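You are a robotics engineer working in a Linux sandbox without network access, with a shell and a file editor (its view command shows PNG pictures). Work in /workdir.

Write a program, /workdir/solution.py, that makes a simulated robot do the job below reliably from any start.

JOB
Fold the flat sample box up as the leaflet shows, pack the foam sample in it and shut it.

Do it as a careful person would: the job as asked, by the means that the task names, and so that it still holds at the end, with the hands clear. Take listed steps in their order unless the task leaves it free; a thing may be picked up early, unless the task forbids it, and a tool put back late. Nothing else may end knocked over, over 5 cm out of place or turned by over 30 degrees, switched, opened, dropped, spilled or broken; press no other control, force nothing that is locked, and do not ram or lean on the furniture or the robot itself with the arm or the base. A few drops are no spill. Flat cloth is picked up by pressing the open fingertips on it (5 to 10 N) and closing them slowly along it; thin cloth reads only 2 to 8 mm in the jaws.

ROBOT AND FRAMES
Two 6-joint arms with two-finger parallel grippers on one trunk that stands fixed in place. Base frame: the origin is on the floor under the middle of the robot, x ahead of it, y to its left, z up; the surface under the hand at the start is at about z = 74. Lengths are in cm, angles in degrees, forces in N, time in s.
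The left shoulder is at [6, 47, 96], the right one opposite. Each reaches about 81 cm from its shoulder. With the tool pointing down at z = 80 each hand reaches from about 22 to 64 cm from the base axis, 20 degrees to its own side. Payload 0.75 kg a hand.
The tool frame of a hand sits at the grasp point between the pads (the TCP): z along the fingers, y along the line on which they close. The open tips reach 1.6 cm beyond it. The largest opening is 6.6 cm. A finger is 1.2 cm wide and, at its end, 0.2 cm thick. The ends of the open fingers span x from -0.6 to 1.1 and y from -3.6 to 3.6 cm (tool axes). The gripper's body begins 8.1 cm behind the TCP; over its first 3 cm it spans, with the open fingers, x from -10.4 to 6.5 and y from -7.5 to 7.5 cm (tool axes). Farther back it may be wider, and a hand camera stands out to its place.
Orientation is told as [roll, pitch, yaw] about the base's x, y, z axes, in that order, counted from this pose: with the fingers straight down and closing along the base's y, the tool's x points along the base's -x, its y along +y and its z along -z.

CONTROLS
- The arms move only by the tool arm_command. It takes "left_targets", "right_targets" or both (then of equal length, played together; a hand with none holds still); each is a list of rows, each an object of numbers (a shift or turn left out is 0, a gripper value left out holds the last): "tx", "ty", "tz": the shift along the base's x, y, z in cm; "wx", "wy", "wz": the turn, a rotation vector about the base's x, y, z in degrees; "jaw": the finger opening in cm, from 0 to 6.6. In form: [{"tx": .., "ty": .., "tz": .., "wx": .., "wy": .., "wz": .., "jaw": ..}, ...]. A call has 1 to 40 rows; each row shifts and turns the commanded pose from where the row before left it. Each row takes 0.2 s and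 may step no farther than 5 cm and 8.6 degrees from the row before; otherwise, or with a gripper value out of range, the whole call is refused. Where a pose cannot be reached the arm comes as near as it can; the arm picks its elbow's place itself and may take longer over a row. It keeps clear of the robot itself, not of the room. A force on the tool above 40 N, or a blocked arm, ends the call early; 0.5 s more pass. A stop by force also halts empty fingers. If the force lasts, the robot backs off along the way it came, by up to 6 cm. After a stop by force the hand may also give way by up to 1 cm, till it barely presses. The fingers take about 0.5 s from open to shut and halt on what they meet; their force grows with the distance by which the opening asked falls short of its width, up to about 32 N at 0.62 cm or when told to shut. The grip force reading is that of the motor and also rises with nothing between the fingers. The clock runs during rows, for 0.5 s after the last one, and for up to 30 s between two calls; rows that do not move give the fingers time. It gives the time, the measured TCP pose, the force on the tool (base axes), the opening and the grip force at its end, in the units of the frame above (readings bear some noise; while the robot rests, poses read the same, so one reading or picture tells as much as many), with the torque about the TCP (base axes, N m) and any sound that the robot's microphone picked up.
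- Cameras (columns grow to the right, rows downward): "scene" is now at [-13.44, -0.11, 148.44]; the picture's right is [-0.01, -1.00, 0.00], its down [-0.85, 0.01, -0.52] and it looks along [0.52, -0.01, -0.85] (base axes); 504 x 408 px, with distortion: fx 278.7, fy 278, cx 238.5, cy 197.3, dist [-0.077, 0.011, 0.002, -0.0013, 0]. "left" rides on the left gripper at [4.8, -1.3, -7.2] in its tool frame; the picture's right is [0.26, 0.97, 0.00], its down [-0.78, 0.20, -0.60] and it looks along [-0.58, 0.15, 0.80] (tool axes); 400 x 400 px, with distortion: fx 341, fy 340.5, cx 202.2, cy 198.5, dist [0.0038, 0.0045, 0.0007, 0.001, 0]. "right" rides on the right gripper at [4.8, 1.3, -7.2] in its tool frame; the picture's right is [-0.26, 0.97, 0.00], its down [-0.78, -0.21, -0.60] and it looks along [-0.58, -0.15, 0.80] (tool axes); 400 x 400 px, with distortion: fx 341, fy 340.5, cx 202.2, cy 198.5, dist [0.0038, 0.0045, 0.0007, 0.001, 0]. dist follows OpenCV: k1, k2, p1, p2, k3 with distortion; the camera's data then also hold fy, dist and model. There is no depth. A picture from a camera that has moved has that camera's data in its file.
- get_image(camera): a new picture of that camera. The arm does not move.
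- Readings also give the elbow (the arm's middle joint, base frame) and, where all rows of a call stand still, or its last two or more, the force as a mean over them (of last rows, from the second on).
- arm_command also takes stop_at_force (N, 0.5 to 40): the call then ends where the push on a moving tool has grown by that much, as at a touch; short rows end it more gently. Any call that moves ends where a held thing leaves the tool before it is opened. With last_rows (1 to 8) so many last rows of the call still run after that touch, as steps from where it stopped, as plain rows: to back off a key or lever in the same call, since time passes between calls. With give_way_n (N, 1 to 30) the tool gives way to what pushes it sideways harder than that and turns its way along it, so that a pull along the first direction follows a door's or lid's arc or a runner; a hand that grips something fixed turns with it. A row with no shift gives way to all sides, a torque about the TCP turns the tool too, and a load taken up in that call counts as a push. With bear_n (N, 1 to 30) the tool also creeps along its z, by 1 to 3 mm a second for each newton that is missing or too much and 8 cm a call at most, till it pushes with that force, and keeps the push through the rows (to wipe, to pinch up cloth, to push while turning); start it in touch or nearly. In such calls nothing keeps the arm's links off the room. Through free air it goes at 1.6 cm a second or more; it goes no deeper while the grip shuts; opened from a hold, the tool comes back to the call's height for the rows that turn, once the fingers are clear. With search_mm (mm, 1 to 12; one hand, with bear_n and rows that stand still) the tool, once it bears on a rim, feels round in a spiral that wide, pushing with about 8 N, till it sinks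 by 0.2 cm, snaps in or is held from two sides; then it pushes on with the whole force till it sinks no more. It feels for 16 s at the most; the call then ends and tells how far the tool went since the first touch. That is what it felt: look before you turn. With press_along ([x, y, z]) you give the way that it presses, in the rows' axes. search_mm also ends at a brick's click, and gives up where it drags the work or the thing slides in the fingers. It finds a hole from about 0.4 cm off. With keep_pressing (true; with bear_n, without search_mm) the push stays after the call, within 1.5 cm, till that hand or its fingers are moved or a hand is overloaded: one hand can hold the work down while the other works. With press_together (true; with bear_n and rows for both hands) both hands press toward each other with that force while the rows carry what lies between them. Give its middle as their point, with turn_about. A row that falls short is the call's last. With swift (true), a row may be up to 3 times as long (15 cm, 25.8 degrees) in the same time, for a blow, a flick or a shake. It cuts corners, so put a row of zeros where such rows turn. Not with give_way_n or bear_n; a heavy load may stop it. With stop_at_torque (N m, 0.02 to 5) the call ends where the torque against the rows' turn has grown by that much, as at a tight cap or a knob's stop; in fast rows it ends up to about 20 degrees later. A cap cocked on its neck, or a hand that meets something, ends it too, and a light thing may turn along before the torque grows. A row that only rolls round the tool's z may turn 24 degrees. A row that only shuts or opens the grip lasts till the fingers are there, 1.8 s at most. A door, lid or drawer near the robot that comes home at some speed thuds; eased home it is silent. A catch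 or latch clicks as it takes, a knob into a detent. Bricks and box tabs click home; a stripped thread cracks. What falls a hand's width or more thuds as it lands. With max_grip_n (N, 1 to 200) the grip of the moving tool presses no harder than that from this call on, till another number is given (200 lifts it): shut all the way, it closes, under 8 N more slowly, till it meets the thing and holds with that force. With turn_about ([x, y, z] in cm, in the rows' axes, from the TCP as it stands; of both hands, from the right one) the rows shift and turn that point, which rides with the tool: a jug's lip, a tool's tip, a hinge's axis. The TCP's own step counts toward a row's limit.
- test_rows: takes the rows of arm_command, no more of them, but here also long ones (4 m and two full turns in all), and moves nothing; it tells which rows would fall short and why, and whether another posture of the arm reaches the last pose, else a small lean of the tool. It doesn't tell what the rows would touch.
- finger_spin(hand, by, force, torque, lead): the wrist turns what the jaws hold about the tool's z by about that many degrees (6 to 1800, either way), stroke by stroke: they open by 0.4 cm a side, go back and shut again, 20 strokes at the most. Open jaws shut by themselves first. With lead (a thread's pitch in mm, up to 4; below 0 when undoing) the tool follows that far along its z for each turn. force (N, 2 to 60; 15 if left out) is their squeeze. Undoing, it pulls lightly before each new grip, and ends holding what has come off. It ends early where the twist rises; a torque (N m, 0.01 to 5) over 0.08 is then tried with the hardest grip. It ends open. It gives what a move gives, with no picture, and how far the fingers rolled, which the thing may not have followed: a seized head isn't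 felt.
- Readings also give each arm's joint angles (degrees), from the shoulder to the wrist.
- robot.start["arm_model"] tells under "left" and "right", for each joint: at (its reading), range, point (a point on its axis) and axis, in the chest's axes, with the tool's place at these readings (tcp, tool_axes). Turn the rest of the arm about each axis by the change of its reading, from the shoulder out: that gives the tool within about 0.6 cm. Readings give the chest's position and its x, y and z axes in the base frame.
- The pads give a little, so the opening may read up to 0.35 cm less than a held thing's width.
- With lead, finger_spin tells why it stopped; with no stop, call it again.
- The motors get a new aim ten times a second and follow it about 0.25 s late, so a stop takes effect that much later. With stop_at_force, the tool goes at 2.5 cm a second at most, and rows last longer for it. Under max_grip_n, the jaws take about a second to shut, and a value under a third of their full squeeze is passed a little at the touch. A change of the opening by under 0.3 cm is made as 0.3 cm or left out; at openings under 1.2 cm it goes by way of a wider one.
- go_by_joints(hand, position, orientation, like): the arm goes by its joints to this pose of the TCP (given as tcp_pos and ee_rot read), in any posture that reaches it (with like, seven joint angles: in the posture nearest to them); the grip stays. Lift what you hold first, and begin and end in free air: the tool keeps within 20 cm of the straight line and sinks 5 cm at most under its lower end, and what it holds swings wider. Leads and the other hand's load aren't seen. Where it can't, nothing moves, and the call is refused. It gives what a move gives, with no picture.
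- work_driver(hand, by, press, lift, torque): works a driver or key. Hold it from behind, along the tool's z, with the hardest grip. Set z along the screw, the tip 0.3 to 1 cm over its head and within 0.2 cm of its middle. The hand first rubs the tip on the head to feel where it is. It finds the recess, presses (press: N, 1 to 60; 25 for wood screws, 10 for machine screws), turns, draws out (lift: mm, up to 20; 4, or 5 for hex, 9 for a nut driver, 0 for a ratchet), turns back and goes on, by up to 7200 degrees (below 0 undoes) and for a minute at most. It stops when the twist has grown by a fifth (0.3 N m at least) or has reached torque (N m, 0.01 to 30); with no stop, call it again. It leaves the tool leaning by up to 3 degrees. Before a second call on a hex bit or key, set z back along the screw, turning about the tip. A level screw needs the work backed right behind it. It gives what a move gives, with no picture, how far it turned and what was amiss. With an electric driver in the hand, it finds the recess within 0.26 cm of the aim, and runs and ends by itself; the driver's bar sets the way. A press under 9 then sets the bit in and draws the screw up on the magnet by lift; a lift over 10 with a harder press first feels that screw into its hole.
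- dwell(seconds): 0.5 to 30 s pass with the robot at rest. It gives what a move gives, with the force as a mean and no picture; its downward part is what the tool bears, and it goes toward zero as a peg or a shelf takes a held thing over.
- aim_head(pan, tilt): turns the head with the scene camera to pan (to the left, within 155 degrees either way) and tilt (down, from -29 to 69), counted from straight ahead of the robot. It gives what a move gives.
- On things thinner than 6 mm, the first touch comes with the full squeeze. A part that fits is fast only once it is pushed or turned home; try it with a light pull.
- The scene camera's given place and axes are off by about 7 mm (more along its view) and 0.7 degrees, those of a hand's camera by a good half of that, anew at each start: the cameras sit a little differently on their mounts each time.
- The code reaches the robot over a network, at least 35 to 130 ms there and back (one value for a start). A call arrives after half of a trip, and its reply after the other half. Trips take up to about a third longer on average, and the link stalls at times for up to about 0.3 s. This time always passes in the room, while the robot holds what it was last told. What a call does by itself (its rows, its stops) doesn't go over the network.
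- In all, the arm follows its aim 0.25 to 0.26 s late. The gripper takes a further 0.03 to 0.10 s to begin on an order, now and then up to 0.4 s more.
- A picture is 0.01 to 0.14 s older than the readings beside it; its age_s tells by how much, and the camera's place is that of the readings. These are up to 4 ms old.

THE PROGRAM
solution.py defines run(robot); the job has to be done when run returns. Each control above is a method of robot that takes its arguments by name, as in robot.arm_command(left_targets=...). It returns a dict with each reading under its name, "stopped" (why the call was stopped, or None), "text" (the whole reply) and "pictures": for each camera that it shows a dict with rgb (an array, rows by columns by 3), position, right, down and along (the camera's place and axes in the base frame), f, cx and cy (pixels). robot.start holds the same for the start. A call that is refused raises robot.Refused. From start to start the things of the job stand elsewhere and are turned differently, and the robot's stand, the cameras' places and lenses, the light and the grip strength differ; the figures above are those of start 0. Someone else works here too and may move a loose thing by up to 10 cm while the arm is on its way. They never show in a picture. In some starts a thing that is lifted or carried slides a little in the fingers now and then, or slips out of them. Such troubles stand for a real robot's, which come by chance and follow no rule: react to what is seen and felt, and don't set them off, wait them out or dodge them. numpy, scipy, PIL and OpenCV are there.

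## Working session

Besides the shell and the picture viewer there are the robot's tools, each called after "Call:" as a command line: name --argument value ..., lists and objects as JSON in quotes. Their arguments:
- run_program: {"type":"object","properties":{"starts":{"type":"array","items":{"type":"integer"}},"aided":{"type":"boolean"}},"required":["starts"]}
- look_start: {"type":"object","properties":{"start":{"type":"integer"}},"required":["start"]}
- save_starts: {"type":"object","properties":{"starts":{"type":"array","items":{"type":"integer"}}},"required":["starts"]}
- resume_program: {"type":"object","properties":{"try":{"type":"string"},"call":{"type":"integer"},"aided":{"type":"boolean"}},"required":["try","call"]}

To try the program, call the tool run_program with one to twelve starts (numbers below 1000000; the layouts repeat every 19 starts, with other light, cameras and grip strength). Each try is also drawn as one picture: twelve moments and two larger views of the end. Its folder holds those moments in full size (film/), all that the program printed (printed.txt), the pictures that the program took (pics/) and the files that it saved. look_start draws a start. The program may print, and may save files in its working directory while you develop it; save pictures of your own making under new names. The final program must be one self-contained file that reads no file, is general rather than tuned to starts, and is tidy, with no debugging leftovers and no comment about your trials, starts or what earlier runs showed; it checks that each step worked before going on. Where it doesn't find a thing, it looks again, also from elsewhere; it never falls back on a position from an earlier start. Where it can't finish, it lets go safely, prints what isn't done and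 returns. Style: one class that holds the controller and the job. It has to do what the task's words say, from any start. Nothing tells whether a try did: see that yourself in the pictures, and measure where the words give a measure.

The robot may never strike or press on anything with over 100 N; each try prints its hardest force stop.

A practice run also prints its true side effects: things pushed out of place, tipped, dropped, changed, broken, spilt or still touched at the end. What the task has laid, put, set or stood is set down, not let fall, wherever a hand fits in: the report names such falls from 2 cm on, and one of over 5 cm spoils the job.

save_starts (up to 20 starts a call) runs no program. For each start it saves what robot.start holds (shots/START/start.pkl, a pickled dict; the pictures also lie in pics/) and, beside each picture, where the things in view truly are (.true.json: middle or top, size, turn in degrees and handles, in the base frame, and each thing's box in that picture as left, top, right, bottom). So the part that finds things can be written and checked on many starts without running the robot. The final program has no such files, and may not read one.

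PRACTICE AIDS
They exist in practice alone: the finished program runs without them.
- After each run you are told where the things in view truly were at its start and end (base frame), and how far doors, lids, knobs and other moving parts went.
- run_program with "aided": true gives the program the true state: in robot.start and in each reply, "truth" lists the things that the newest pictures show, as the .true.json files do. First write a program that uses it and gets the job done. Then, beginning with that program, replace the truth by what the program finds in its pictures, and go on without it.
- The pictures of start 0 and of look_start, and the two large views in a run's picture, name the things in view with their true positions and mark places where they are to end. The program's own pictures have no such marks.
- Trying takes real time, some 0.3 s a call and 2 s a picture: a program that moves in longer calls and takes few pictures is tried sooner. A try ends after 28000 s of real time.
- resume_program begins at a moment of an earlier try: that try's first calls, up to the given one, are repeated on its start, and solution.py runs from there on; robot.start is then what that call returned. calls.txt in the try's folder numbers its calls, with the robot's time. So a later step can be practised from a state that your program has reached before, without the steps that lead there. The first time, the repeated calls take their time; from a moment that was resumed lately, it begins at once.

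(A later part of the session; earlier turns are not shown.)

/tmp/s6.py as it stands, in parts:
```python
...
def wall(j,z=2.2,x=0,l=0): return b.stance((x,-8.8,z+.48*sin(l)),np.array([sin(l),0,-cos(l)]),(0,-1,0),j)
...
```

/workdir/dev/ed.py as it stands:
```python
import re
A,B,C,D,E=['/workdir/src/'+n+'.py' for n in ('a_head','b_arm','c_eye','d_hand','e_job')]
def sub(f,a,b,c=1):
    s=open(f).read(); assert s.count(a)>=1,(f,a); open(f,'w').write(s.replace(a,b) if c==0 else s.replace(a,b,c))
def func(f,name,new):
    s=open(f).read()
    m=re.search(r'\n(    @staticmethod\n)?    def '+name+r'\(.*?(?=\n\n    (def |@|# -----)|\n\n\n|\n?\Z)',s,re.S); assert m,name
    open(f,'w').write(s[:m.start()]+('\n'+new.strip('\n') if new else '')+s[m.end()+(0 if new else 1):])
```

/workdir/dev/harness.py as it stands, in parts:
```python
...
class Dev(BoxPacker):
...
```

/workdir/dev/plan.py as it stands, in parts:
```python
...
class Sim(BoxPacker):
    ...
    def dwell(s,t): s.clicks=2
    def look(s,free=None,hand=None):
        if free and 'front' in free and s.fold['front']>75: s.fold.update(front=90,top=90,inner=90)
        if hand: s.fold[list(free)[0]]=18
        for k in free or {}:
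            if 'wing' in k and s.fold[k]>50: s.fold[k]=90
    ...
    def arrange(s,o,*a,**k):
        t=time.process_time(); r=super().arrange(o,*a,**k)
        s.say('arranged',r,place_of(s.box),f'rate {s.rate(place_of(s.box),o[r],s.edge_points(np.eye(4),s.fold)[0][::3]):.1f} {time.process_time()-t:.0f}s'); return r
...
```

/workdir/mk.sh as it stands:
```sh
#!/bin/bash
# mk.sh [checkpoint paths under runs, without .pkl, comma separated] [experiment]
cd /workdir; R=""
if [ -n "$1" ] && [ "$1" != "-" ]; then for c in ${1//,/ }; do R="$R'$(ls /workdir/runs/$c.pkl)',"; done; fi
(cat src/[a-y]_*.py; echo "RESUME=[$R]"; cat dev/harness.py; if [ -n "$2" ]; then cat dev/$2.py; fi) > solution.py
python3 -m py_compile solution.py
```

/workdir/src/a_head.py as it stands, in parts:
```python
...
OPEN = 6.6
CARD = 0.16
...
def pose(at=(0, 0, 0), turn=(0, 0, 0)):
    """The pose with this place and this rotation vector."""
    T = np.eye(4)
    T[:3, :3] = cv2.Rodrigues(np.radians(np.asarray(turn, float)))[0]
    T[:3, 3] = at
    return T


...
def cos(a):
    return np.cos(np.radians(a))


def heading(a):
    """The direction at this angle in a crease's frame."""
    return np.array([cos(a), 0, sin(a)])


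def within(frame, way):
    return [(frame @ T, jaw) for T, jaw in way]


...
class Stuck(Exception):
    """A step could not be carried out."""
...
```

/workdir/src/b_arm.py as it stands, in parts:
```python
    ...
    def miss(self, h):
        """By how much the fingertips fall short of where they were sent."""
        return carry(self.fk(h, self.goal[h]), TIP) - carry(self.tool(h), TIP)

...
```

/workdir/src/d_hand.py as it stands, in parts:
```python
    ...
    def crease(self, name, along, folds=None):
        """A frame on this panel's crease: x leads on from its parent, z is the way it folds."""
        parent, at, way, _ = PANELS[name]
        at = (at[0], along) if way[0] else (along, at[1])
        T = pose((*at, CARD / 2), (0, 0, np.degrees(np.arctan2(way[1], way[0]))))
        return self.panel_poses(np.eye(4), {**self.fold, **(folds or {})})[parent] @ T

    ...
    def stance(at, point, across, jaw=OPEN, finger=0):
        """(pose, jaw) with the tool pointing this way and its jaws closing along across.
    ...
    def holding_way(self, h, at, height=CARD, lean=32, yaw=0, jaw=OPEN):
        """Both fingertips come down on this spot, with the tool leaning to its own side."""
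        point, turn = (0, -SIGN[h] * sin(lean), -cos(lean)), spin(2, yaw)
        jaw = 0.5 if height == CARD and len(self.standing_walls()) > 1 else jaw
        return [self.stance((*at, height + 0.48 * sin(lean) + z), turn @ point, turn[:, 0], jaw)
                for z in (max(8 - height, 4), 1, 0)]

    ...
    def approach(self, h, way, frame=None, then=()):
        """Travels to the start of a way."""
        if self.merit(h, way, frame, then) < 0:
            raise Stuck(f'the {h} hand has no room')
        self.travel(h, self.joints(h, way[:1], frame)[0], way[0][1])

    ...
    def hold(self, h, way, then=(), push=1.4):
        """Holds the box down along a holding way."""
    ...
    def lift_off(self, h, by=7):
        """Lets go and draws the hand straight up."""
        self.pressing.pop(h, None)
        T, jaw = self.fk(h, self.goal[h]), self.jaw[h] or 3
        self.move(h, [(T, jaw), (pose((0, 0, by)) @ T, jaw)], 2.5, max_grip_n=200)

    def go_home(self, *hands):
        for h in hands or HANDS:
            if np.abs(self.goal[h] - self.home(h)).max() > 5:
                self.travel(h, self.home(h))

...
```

```bash
cd /workdir && for r in 055 056 057; do echo -- $r; cat runs/$r*/out.txt | sed 's/  */ /g; s/\[ /[/g; s/ \]/]/g; s/\. / /g; s/\.\]/]/g' | sed -E 's/ (fs|ns|ffe|nfe|front|top|inner)=-?[0-9]+//g' | cut -c1-190 | tail -32; done; tail -45 runs/057*/solution.py
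```

```text
-- 055
pinch #410 r:[9.75 -5.22 4.11] miss[0 -0.57 -1.11] j0.27/33.1 box [34.8 3.7 6.9] back=2 lid=-3 flap=79 fbe=85 fw=81 nbe=93 nw=81
1.761980515339462
0 #412 l:[5.4 34.46 1.57] miss[0.37 -0.26 -0.79] j2.96/0.1 box [34.9 3.6 6.9] back=2 lid=-3 flap=79 fbe=85 fw=81 nbe=93 nw=81
1 #413 l:[5.53 32.16 1.64] miss[-0.12 -0.69 -0.86] j2.96/0.1 box [34.9 3.6 6.9] back=2 lid=-3 flap=79 fbe=85 fw=81 nbe=93 nw=81
2 #414 l:[4.81 31.06 4.58] miss[0.12 -0.41 -0.89] j2.96/0.2 box [35 3.7 6.5] back=7 lid=6 flap=79 fbe=86 fw=81 nbe=93 nw=81
3 #415 l:[4.68 29.22 9.46] miss[0.04 -0.38 -0.71] j2.96/0.1 box [34.9 3.6 6.5] back=16 lid=12 flap=79 fbe=86 fw=81 nbe=93 nw=81
4 #416 l:[4.36 23.46 16.17] miss[-0.21 -0.25 -0.77] j2.96/0.1 box [34.9 3.5 6.9] back=24 lid=33 flap=79 fbe=86 fw=81 nbe=93 nw=81
5 #417 l:[3.17 17.34 18.51] miss[-0.07 -0.43 -0.58] j2.96/0.1 box [35 3.5 6.6] back=41 lid=34 flap=79 fbe=88 fw=81 nbe=93 nw=81
6 #418 l:[2.11 13.3 13.97] miss[0.29 -0.41 -0.1] j2.96/0.0 box [35 3.6 6.3] back=52 lid=34 flap=79 fbe=89 fw=81 nbe=93 nw=81
7 #419 l:[1.63 11.87 9.49] miss[0.41 -0.53 0.05] j2.96/0.1 box [35.1 3.6 5.8] back=58 lid=34 flap=79 fbe=89 fw=81 nbe=93 nw=81
8 #420 l:[1.34 10.17 9.94] miss[0.49 -0.42 -0.28] j2.96/0.1 box [35.1 3.6 5.8] back=68 lid=34 flap=79 fbe=89 fw=81 nbe=93 nw=81
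9 #421 l:[1.04 8.74 9.07] miss[0.61 -0.43 0.06] j2.96/0.2 box [35.1 3.6 5.8] back=79 lid=34 flap=79 fbe=89 fw=81 nbe=93 nw=81
10 #422 l:[1.15 7.9 8.57] miss[0.39 -0.54 -0.16] j2.96/0.0 box [35.1 3.6 5.8] back=84 lid=37 flap=79 fbe=90 fw=81 nbe=93 nw=81
11 #423 l:[1.15 7.31 8.2] miss[0.31 -0.59 -0.59] j2.89/0.0 box [35.1 3.6 5.8] back=87 lid=39 flap=79 fbe=90 fw=81 nbe=93 nw=81
let go #427 l:[1.2 11.64 7.89] miss[0.55 -0.21 -0.27] j2.96/0.1 box [33.9 -1 -0.8] back=64 lid=27 flap=79 fbe=89 fw=80 nbe=93 nw=81
== ajar call 428 t=798 cpu=1
155 #429 l:[1.11 11.76 7.52] miss[0.81 -0.18 -0.39] j2.96/0.2 box [33.6 -1.4 -1.4] back=62 lid=29 flap=85 fbe=89 fw=80 nbe=93 nw=81
160 #430 l:[1.04 12.28 7.2] miss[0.87 -0.4 -0.43] j2.96/0.1 box [33.6 -1.9 -1.4] back=55 lid=36 flap=85 fbe=89 fw=80 nbe=93 nw=81
165 #431 l:[1.09 12.93 6.61] miss[0.81 -0.53 -0.21] j2.96/0.2 box [33.5 -2.5 -1.4] back=45 lid=46 flap=85 fbe=89 fw=80 nbe=93 nw=81
end 433 800.5
-- 056
press #408 r:[0.06 -8.03 5.59] miss[0.03 -0.21 0.01] j6.57/0.0 box [35.6 5.3 -1.6] back=7 lid=-3 flap=79 fbe=85 fw=82 nbe=93 nw=82
1.5619805153394735
up #411 l:[0.2 15.53 18.76] miss[-0.2 -0.02 -0.82] j2.96/0.1 box [35.7 5.2 -1.4] back=67 lid=6 flap=79 fbe=88 fw=82 nbe=93 nw=82
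0 #412 l:[-0.13 11.93 14.13] miss[0.12 -0.49 -0.27] j2.96/0.1 box [35.7 5.2 -1.4] back=73 lid=9 flap=79 fbe=89 fw=82 nbe=93 nw=82
1 #413 l:[-0.24 10.59 9.51] miss[0.22 -0.76 0.04] j2.96/0.0 box [35.7 5.2 -1.4] back=77 lid=9 flap=79 fbe=89 fw=82 nbe=93 nw=82
2 #414 l:[-0.49 8.54 10.11] miss[0.48 -0.32 -0.45] j2.96/0.0 box [35.7 5.2 -1.4] back=89 lid=9 flap=79 fbe=90 fw=82 nbe=93 nw=82
3 #415 l:[-0.42 7.2 9.21] miss[0.41 -0.46 -0.08] j2.96/0.8 box [35.7 5.2 -1.4] back=90 lid=24 flap=79 fbe=90 fw=82 nbe=93 nw=82
4 #416 l:[-0.42 6.5 8.85] miss[0.41 -0.39 -0.18] j2.96/0.6 box [35.7 5.2 -1.4] back=90 lid=34 flap=79 fbe=90 fw=82 nbe=93 nw=82
5 #417 l:[-0.35 6.31 8.69] miss[0.2 -0.66 -0.56] j2.89/0.1 box [35.7 5.1 -1.9] back=91 lid=37 flap=79 fbe=94 fw=81 nbe=95 nw=81
6 #418 l:[-0.37 6.35 8.65] miss[0.05 -0.57 -1.04] j2.93/0.1 box [35.8 4.6 -2.5] back=91 lid=36 flap=79 fbe=107 fw=80 nbe=109 nw=81
== ajar call 419 t=789 cpu=1
7 152 #420 l:[-0.47 8.28 8.74] miss[1.15 0.09 -0.22] j2.96/0.1 box [35 -0.4 -0.5] back=91 lid=26 flap=79 fbe=107 fw=80 nbe=109 nw=81
10 155 #421 l:[-0.24 12.72 9.5] miss[0.46 -0.38 -0.04] j2.96/0.0 box [35 -7.2 -2] back=91 lid=19 flap=79 fbe=107 fw=80 nbe=109 nw=81
11 159 #422 l:[-0.21 12.92 9.35] miss[0.62 -0.18 -0.18] j2.96/0.0 box [34.8 -8.8 -2] back=91 lid=19 flap=79 fbe=107 fw=80 nbe=109 nw=81
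let go #424 l:[-0.16 12.84 9.37] miss[0.57 -0.11 -0.2] j2.96/0.0 r:[0.57 2.37 8.86] miss[-0.06 -0.2 -0.36] j6.57/0.0 box [34.8 -8.8 -2] back=61 lid=19 flap=79 fbe=107 fw=80 nbe=109 nw=81
== wide call 425 t=794 cpu=1
flap in #426 l:[-0.14 12.83 9.36] miss[0.55 -0.1 -0.19] j2.96/0.0 r:[0.53 6.6 8.33] miss[-0.05 0.17 0.17] j6.57/0.1 box [34.8 -8.8 -2] back=61 lid=19 flap=79 fbe=88 fw=80 nbe=95 nw=81
164 #427 l:[-0.14 12.73 8.52] miss[0.54 -0.3 -0.26] j2.96/0.1 box [34.8 -8.8 -2] back=61 lid=19 flap=80 fbe=88 fw=80 nbe=95 nw=81
flap in #428 l:[-0.12 12.69 8.53] miss[0.53 -0.27 -0.27] j2.96/0.0 r:[0.41 6.71 6.95] miss[0.06 -0.05 0.05] j6.57/0.2 box [34.8 -8.8 -2] back=61 lid=19 flap=81 fbe=88 fw=80 nbe=95 nw=81
169 #429 l:[-0.27 12.71 7.43] miss[0.67 -0.51 -0.1] j2.96/0.1 box [34.8 -8.8 -2] back=59 lid=22 flap=94 fbe=88 fw=80 nbe=95 nw=81
out #431 l:[-0.29 12.68 7.4] miss[0.69 -0.48 -0.07] j2.96/0.1 r:[0.64 2.4 7.25] miss[-0.12 -0.22 -0.25] j6.57/0.0 box [34.8 -8.8 -2] back=59 lid=23 flap=94 fbe=88 fw=80 nbe=95 nw=81
174 #432 l:[-0.19 13.18 6.89] miss[0.47 -0.31 -0.41] j2.96/0.0 box [34.8 -10.6 -2] back=50 lid=32 flap=94 fbe=87 fw=80 nbe=95 nw=81
178 #433 l:[-0.18 13.9 6.1] miss[0.55 -0.3 -0.45] j2.96/0.0 box [34.7 -11.4 -2] back=38 lid=44 flap=94 fbe=86 fw=80 nbe=95 nw=81
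181 #434 l:[-0.19 14.39 5.36] miss[0.59 -0.33 -0.34] j2.96/0.2 box [34.7 -11.9 -1.8] back=28 lid=54 flap=94 fbe=85 fw=80 nbe=95 nw=81
free #435 l:[-0.05 14.22 13.07] miss[0.45 -0.15 -0.05] j2.96/0.0 box [34.7 -11.9 -1.8] back=52 lid=29 flap=80 fbe=87 fw=80 nbe=95 nw=81
later #436 box [34.7 -11.9 -1.8] back=53 lid=27 flap=80 fbe=87 fw=80 nbe=95 nw=81
== shut call 438 t=810 cpu=1
end 438 810.3
-- 057
3.915935737079269
grip #389 l:[-0.07 31.75 8.98] miss[0.18 0.06 -0.45] j0.08/33.2 box [35.8 5.3 -2.2] back=25 lid=-5 flap=-6 fbe=85 fw=87 nbe=93 nw=88
over #390 l:[-0.17 28.08 8.99] miss[0.32 -0.02 -0.26] j0.11/32.9 box [35.7 5.4 -2.2] back=20 lid=-2 flap=121 fbe=85 fw=87 nbe=93 nw=88
free #393 l:[0.03 30 16.3] miss[-0.17 -0.05 -0.89] j2.96/0.1 box [35.8 5.4 -2.7] back=22 lid=-3 flap=67 fbe=85 fw=87 nbe=93 nw=88
off #396 box [35.8 5.4 -2.7] back=22 lid=-3 flap=67 fbe=85 fw=87 nbe=93 nw=88
== flap call 396 t=750 cpu=1
press #405 r:[-0.01 -8.2 5.84] miss[-0.05 -0.15 -0.24] j6.61/0.0 box [35.8 5.4 -2.5] back=22 lid=-3 flap=67 fbe=85 fw=87 nbe=93 nw=88
6.004655074054528
up #408 l:[0.08 15.55 18.85] miss[-0.3 -0.35 -0.62] j2.96/0.2 box [35.9 5.5 -3] back=68 lid=5 flap=67 fbe=88 fw=87 nbe=93 nw=88
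0 #409 l:[-0.36 11.53 14.31] miss[0.16 -0.41 -0.14] j2.96/0.0 box [35.9 5.5 -3] back=77 lid=6 flap=67 fbe=89 fw=87 nbe=93 nw=88
1 #410 l:[-0.43 7.6 13.49] miss[0.25 -0.41 -0.09] j2.96/0.1 box [35.9 5.6 -3] back=90 lid=10 flap=67 fbe=90 fw=87 nbe=93 nw=88
2 #411 l:[-0.42 5.12 12.54] miss[0.24 -0.59 -0.09] j3.0/0.3 box [35.9 5.6 -3] back=90 lid=27 flap=67 fbe=90 fw=87 nbe=93 nw=88
3 #412 l:[-0.63 3.61 11.8] miss[0.48 -0.25 -0.15] j3.0/0.1 box [35.9 5.6 -3] back=90 lid=39 flap=67 fbe=90 fw=87 nbe=93 nw=88
4 #413 l:[-0.63 2.53 10.78] miss[0.49 -0.17 -0.13] j3.0/0.4 box [35.9 5.6 -3] back=90 lid=49 flap=67 fbe=90 fw=87 nbe=93 nw=88
5 #414 l:[-0.66 1.79 9.85] miss[0.5 -0.13 -0.12] j3.0/0.2 box [35.9 5.6 -3] back=90 lid=57 flap=67 fbe=90 fw=88 nbe=93 nw=88
== ajar call 415 t=785 cpu=1
10 154 #416 l:[-0.76 -0.45 10.33] miss[0.6 -0.09 -0.46] j3.0/0.3 box [35.9 5.6 -3] back=90 lid=61 flap=67 fbe=90 fw=88 nbe=93 nw=88
11 157 #417 l:[-0.71 -1.27 10.17] miss[0.54 -0.4 -0.38] j2.96/0.1 box [35.9 5.6 -3] back=90 lid=64 flap=67 fbe=90 fw=88 nbe=93 nw=88
let go #419 l:[-0.69 -1.22 10.16] miss[0.62 -0.26 -0.38] j2.96/0.0 r:[-0.06 -11.88 8.53] miss[0.06 -0.14 -0.03] j6.61/0.2 box [35.8 5.4 -3] back=90 lid=64 flap=67 fbe=90 fw=88 nbe=93 nw=88
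== wide call 420 t=789 cpu=1
flap in #421 l:[-0.6 -1.12 10.36] miss[0.39 -0.15 -0.57] j2.93/0.0 r:[0.02 -7.99 7.39] miss[-0.17 0.77 1.11] j6.57/0.1 box [36 5.2 -2.8] back=90 lid=63 flap=94 fbe=90 fw=88 nbe=93 nw=88
164 #422 l:[-0.58 -1.13 10.38] miss[0.25 0.3 -1.85] j2.93/0.0 box [36.1 4.3 -3.6] back=90 lid=62 flap=107 fbe=90 fw=88 nbe=93 nw=88
flap in #423 l:[-0.62 -1.01 9.65] miss[0.37 0.37 -1.12] j3.0/0.4 r:[-0.32 -6.24 6.93] miss[0.19 -0.01 0.07] j6.61/0.0 box [36 4.1 -4.2] back=87 lid=70 flap=124 fbe=90 fw=88 nbe=93 nw=88
169 #424 l:[-0.67 -1.61 8.02] miss[0.53 -0.24 -0.43] j3.0/0.1 box [35.9 5.1 -2.2] back=88 lid=79 flap=132 fbe=90 fw=88 nbe=93 nw=88
out #426 l:[-0.7 -1.57 7.76] miss[0.6 -0.3 -0.18] j3.0/0.0 r:[0.01 -11.01 7.81] miss[-0.16 -0.74 -0.81] j6.61/0.1 box [35.8 5.1 -2.5] back=87 lid=81 flap=93 fbe=90 fw=88 nbe=93 nw=88
174 #427 l:[-0.68 -1.98 6.91] miss[0.61 -0.18 -0.16] j2.96/0.1 box [35.8 4.3 -2.7] back=90 lid=84 flap=94 fbe=90 fw=88 nbe=93 nw=88
178 #428 l:[-0.7 -1.87 6.22] miss[0.58 -0.32 -0.31] j2.96/0.1 box [35.8 4.3 -2.7] back=88 lid=89 flap=90 fbe=90 fw=88 nbe=93 nw=88
181 #429 l:[-0.73 -1.77 5.56] miss[0.6 -0.43 -0.28] j3.0/0.5 box [35.8 4.3 -2.7] back=88 lid=93 flap=87 fbe=90 fw=88 nbe=90 nw=88
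free #430 l:[-0.4 -2.24 13.29] miss[0.44 -0.17 -0.01] j2.96/0.0 box [35.6 4.5 -2] back=88 lid=94 flap=86 fbe=90 fw=88 nbe=90 nw=88
later #431 box [35.6 4.5 -2] back=88 lid=94 flap=86 fbe=90 fw=88 nbe=90 nw=88
== shut call 433 t=806 cpu=2
end 433 805.8
    if l: d.p(l)
def E(a): return np.array([cos(a),0,sin(a)])
def corner(bk,l): return 5.15*E(bk)+17.15*E(bk+l)
def fgrip(d,bk,l,f,r=1.5,j=0):
    A=bk+l+f; return d.stance(corner(bk,l)+r*E(A),-E(A),E(A-90),j)
def wall(d,j,z=2.2,x=0,l=0): return d.stance((x,-8.8,z+.48*sin(l)),np.array([sin(l),0,-cos(l)]),(0,-1,0),j)
def tipped(a): return pose((0,-9.1,0),(a,0,0))@pose((0,9.1,0))
def main(d):
    h='right'; g='left'; d.snap('scene'); d.cheat(); B=d.box
    for n in ('near wing','far wing'):
        F=d.crease(n,29.3); down=-np.sign(F[:3,1]@d.panel_poses(d.box,d.fold)['lid'][:3,1]); W=lambda *k:d.ear_way(down,*k); a=d.fold[n]
        way=W([a],4,-7)+W(np.arange(80,165,20)); d.p(n,d.merit(g,F,way))
        d.approach(g,F,way); d.go(g,F,W([a],4)); d.settle(g); d.go(g,F,W([a])); d.brief('start',g)
        d.go(g,F,W(np.linspace(a,163,9))); d.brief(' ',g)
        d.dwell(2); d.go(g,F,W(np.linspace(163,90,7))+W([90],3)+W([90],3,-7)); d.snap('scene'); d.brief('free',g); d.cheat()
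    F=d.crease('back',0); f=d.fold; d.mark('wings')
    a0=(f['back'],f['lid'],f['flap']+10); bk=f['back']+f['lid']
    path=[(bk,0,a) for a in (40,70,100,124)]
    w=[fgrip(d,*a0,8,4),fgrip(d,*a0,2.2,4)]+[fgrip(d,*a,2.2) for a in path]
    d.p(d.merit(g,F,w)); d.approach(g,F,w); d.go(g,F,w[1:2]); d.settle(g); d.go(g,F,[fgrip(d,*a0,2.2)]); d.brief('grip',g)
    d.go(g,F,w[2:]); d.brief('over',g)
    d.dwell(2); d.go(g,F,[fgrip(d,bk,0,a,2.2) for a in (100,70)]+[fgrip(d,bk,0,70,2.2,3),fgrip(d,bk,0,70,8,3)]); d.snap('scene'); d.brief('free',g); d.cheat()
    d.travel(g,d.home(g),OPEN)
    d.go(h,B,[wall(d,4),wall(d,4,9)]); d.snap('scene'); d.cheat(); d.brief('off'); d.mark('flap')
    close(d)
def close(d):
    h='right'; g='left'; d.snap('scene'); d.cheat(); B=d.box; F=d.crease('back',0); H=np.array([0,0,5.15])
    S=lambda y,z,j=OPEN,l=45:d.stance((0,y,z),np.array([0,sin(l),-cos(l)]),(1,0,0),j)
    d.approach(h,B,[S(-8.3,10),S(-8.3,5.6)]); d.go(h,B,[S(-8.3,6.8)]); d.settle(h); d.pressing[h]=0; d.go(h,B,[S(-8.3,5.6)],.6); d.pressing[h]=1.4; d.play(h,[(d.goal[h],OPEN)]); d.brief('press',h)
    push=lambda p,lean:d.stance(p+.3*E(90-lean+60),-E(90-lean),(0,1,0),3)
    a=d.fold['back']+.77*d.fold['lid']; w=[push(26*E(a),50),push(24.5*E(a-7),50),push(21*E(a-5),50),push(20.7*E(a+5),52),push(20.7*E(a+15),55),push(20.5*E(50),55),push(19*E(70),55),push(14*E(80),55),push(H+8*E(100),50),push(H+8*E(120),45),push(H+8*E(130),42),push(H+8*E(140),38),push(H+8*E(148),30)]
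    d.p(d.merit(g,F,w)); d.approach(g,F,w); d.go(g,F,w[1:3]); d.go(g,F,w[3:7]); d.brief('up',g)
    for k,s in enumerate(w[7:]):
        d.go(g,F,[s],1); d.brief(f'{k}',g)
    d.snap('scene'); d.mark('ajar')
    if d.true_fold()['lid']<48: return
    for r,a in ((10,154),(11,157)):
        d.go(g,F,[push(H+r*E(a),30)],1); d.brief(f'{r} {a}',g)
    d.pressing.pop(h); d.go(h,B,[S(-9,7),S(-12,8.5)]); d.snap('scene'); d.brief('let go',g,h); d.snap(h); d.mark('wide')
    d.go(h,B,[S(-7.4,8.5)],.7); d.brief('flap in',g,h)
    d.go(g,F,[push(H+11*E(164),30)],1); d.brief('164',g); d.go(h,B,[S(-7.5,7)],.7); d.brief('flap in',g,h)
    d.go(g,F,[push(H+11*E(169),30)],1); d.brief('169',g); d.snap('scene'); d.go(h,B,[S(-12,7)],.7); d.brief('out',g,h)
    for a in (174,178,181):
        d.go(g,F,[push(H+12*E(a),30)],1); d.brief(f'{a}',g); snd(d)
    d.lift_off(g); d.brief('free',g); d.dwell(5); d.brief('later'); d.snap('scene'); d.snap(h); d.mark('shut')
```

View /workdir/runs/075_start4/film.png

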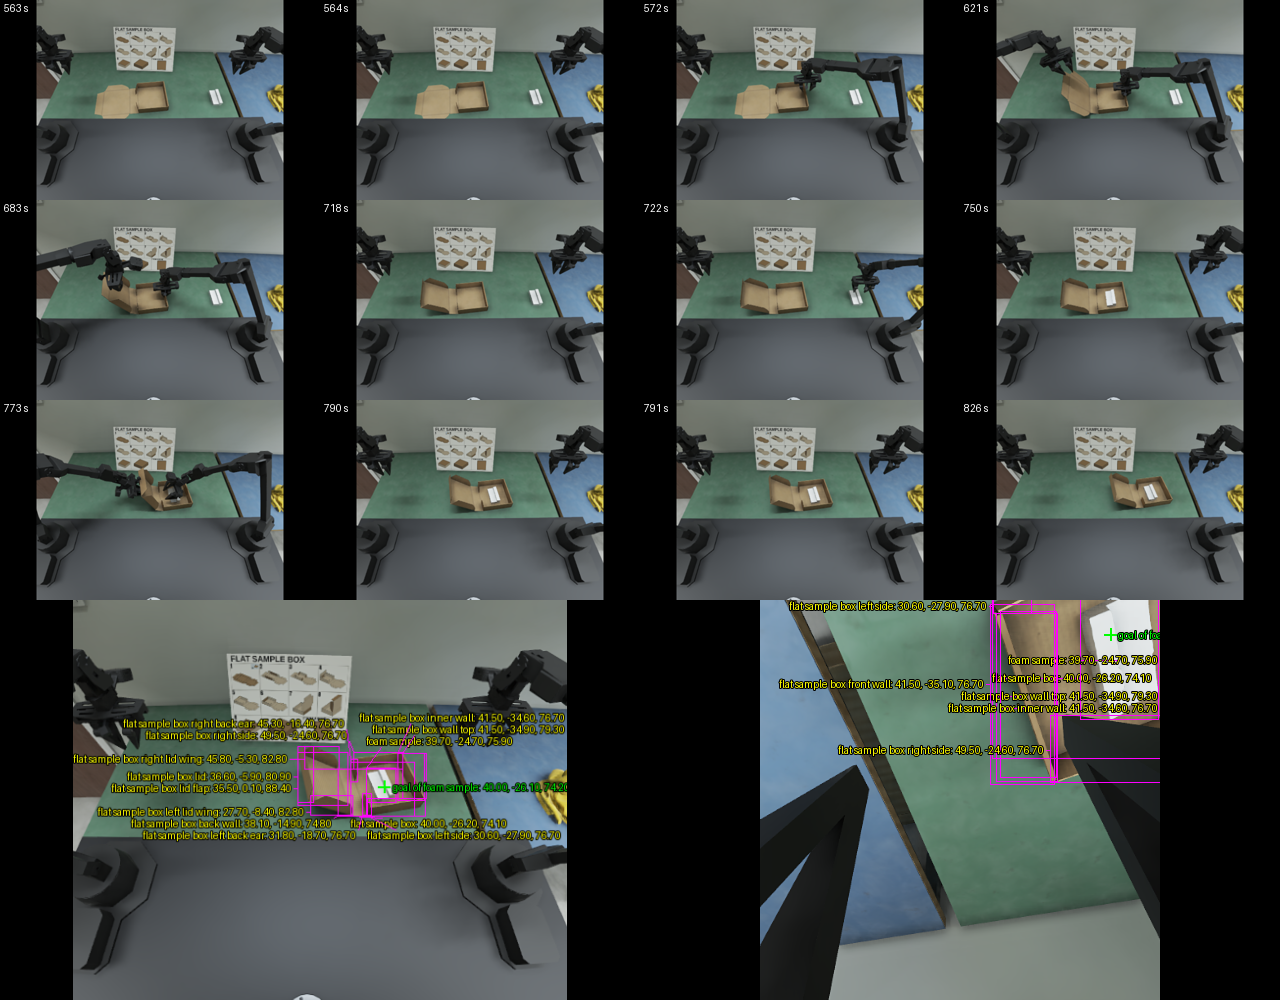

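```bash
cd /workdir && cat > /tmp/e.py <<'E'
exec(open('/workdir/dev/ed.py').read())
func(D,'pushing_way','''
    def touching(self, spot, slope, gap, side, jaw):
        """In a crease's frame: the fingertips, coming from this side, at this gap from a panel of this slope."""
        gap += CARD / 2 + 0.48 * abs(cos(slope - side))
        return self.stance(spot + gap * heading(slope - 90), -heading(side), (0, 1, 0), jaw)

    def pushing_way(self, states):
        """The left fingertips behind the lid, for each (back wall, lid, reach along the lid or down the wall, gap)."""
        way = []
        for back, lid, reach, gap in states:
            slope, side = back + lid * (reach > 0), np.interp(back + lid, (125, 150), (40, 55))
            way.append(self.touching(5.15 * heading(back) + reach * heading(slope), slope, gap, side, 3))
        return within(self.crease('back', 0), way)
''')
func(D,'closing_way','''
    def standing_way(self, back, lid):
        """The left hand catches the lid from beneath, lifts it, slides down it and pushes the back wall upright."""
        if back + lid > 75:
            states = [(back, lid, -1.2, 4)]
        else:
            states = [(back, lid, 21, 0), (back, lid, 19.3, 3), (back, lid, 15.8, 1.8)]
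            states += [(a / 2 + 2, a / 2 - 2, 15.3, 0) for a in (35, 50, 65, 80) if a > back + lid + 5]
            states += [(44, 36, 8, 0), (46, 34, 1.5, 0)]
        states += [(b, 34, -1.2, 0) for b in (48, 62, 76, 88) if b > back]
        return self.pushing_way(states + [(90, 34, -1.2, -0.6)])

    def tilting_way(self):
        """The left fingertips climb from the back wall onto the lid and tilt it, so that the wings go in."""
        return self.pushing_way([(90, 38, 0.2, -0.2), (90, 42, 1.5, -0.2), (90, 50, 3, -0.2), (90, 56, 5.5, -0.1), (90, 60, 9, 0)])
''')
func(D,'nudging_way','''
    def nudging_way(self, states):
        """The right fingertips before the flap, for each (lid, slope of the flap, gap), to steer it in behind the front wall."""
        return within(self.crease('back', 0), [
            self.touching(5.15 * heading(90) + 17.15 * heading(90 + lid) + 2.8 * heading(slope), slope, gap, 135, OPEN)
            for lid, slope, gap in states])
''')
func(E,'shut_lid','''
    def shut_lid(self):
        free = {'back': (0, 100), 'lid': (-15, 100), 'flap': (0, 110)}
        self.look(free)
        self.foam = None
        if self.is_shut():
            return
        press = self.holding_way('right', (0, -8.3), 5.26, 45)
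        stand, tilt = self.standing_way(self.fold['back'], self.fold['lid']), self.tilting_way()
        home = self.pushing_way([(90, 85, 12, 0), (90, 92, 12, 0)])
        ways = press + self.nudging_way([(60, 218, 2.5), (60, 280, 0)]), [stand + tilt + home]
        self.arrange({'shut': [('right', *ways)]})
        self.hold('right', *ways)
        self.approach('left', ways[1][0])
        self.go('left', stand[1:-1])
        self.pressing['left'] = 0
        self.go('left', stand[-1:], 0.5)
        felt = self.box @ pose((0, -0.6 - (self.box[:3, 1] @ self.miss('left')), 0))
        self.go('left', tilt, 0.7, felt)
        self.fold.update(back=90, lid=60)
        self.look(free)
        if self.fold['back'] < 80 or self.fold['lid'] < 50:
            raise Stuck('the wings do not go in')
        self.steer_flap(felt)
        self.go('left', home, 0.7, felt)
        self.dwell(3)
        self.fold.update(back=90, lid=90, flap=90)
        self.lift_off('left')
        self.go_home()
        self.look(free)
        if not self.is_shut():
            raise Stuck('the lid does not stay shut')

    def steer_flap(self, frame):
        """The right hand keeps the flap pushed in while the left lowers the lid until the flap is behind the front wall."""
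        del self.pressing['right']
        start = min(self.fold['flap'], 70) + 150
        self.go('right', self.nudging_way([(75, 270, 1), (75, 270, 5), (66, start, 3)]))
        self.go('right', self.nudging_way([(60, start, 2), (60, start, 0), (60, 250, 0), (61, 280, 0)]), 0.8)
        self.pressing['right'] = 0
        for lid in (65, 70, 75, 80):
            self.go('right', self.nudging_way([(min(lid - 2, 75), 280, 0)]), 0.7)
            self.go('left', self.pushing_way([(90, lid, 11, 0)]), 0.7, frame)
        del self.pressing['right']
        self.go('right', self.nudging_way([(74, 270, 3), (66, 270, 7)]))
        self.fold.update(lid=80, flap=95)
        self.look({'lid': (60, 95), 'flap': (10, 110)}, 'right')
        if self.fold['flap'] < 75:
            raise Stuck('the flap did not go in')
''')
func(E,'is_shut','''
    def is_shut(self):
        return self.fold['back'] > 80 and self.fold['back'] + self.fold['lid'] > 174 and self.fold['flap'] > 70
''')
E
python3 /tmp/e.py && cat > dev/y5.py <<'E'
_go=Dev.go
def go(s,h,way,*a,**k):
    if len(way)>1 and h=='left':
        for w in way: _go(s,h,[w],*a,**k)
    else: _go(s,h,way,*a,**k)
Dev.go=go
E
./mk.sh 075_start4/ck_shut_lid y5 && python3 dev/plan.py 4 | tail -5
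```

```text
    !! right leeway 20 room 0.2 ['latch:1601', 'fold_front:1558', '<module>:48']
    arranged lid [36.2  1.8  2. ] rate 2.4 0s
    arranged foam [36.2  1.8  2. ] rate 3.5 0s
    foam [ 56. -29.  90.] -> [  36.2    2.  -178. ]
    STUCK shut_lid there is no room to work ['<module>:48', 'shut_lid:1712', 'arrange:40', 'arrange:1252']
```

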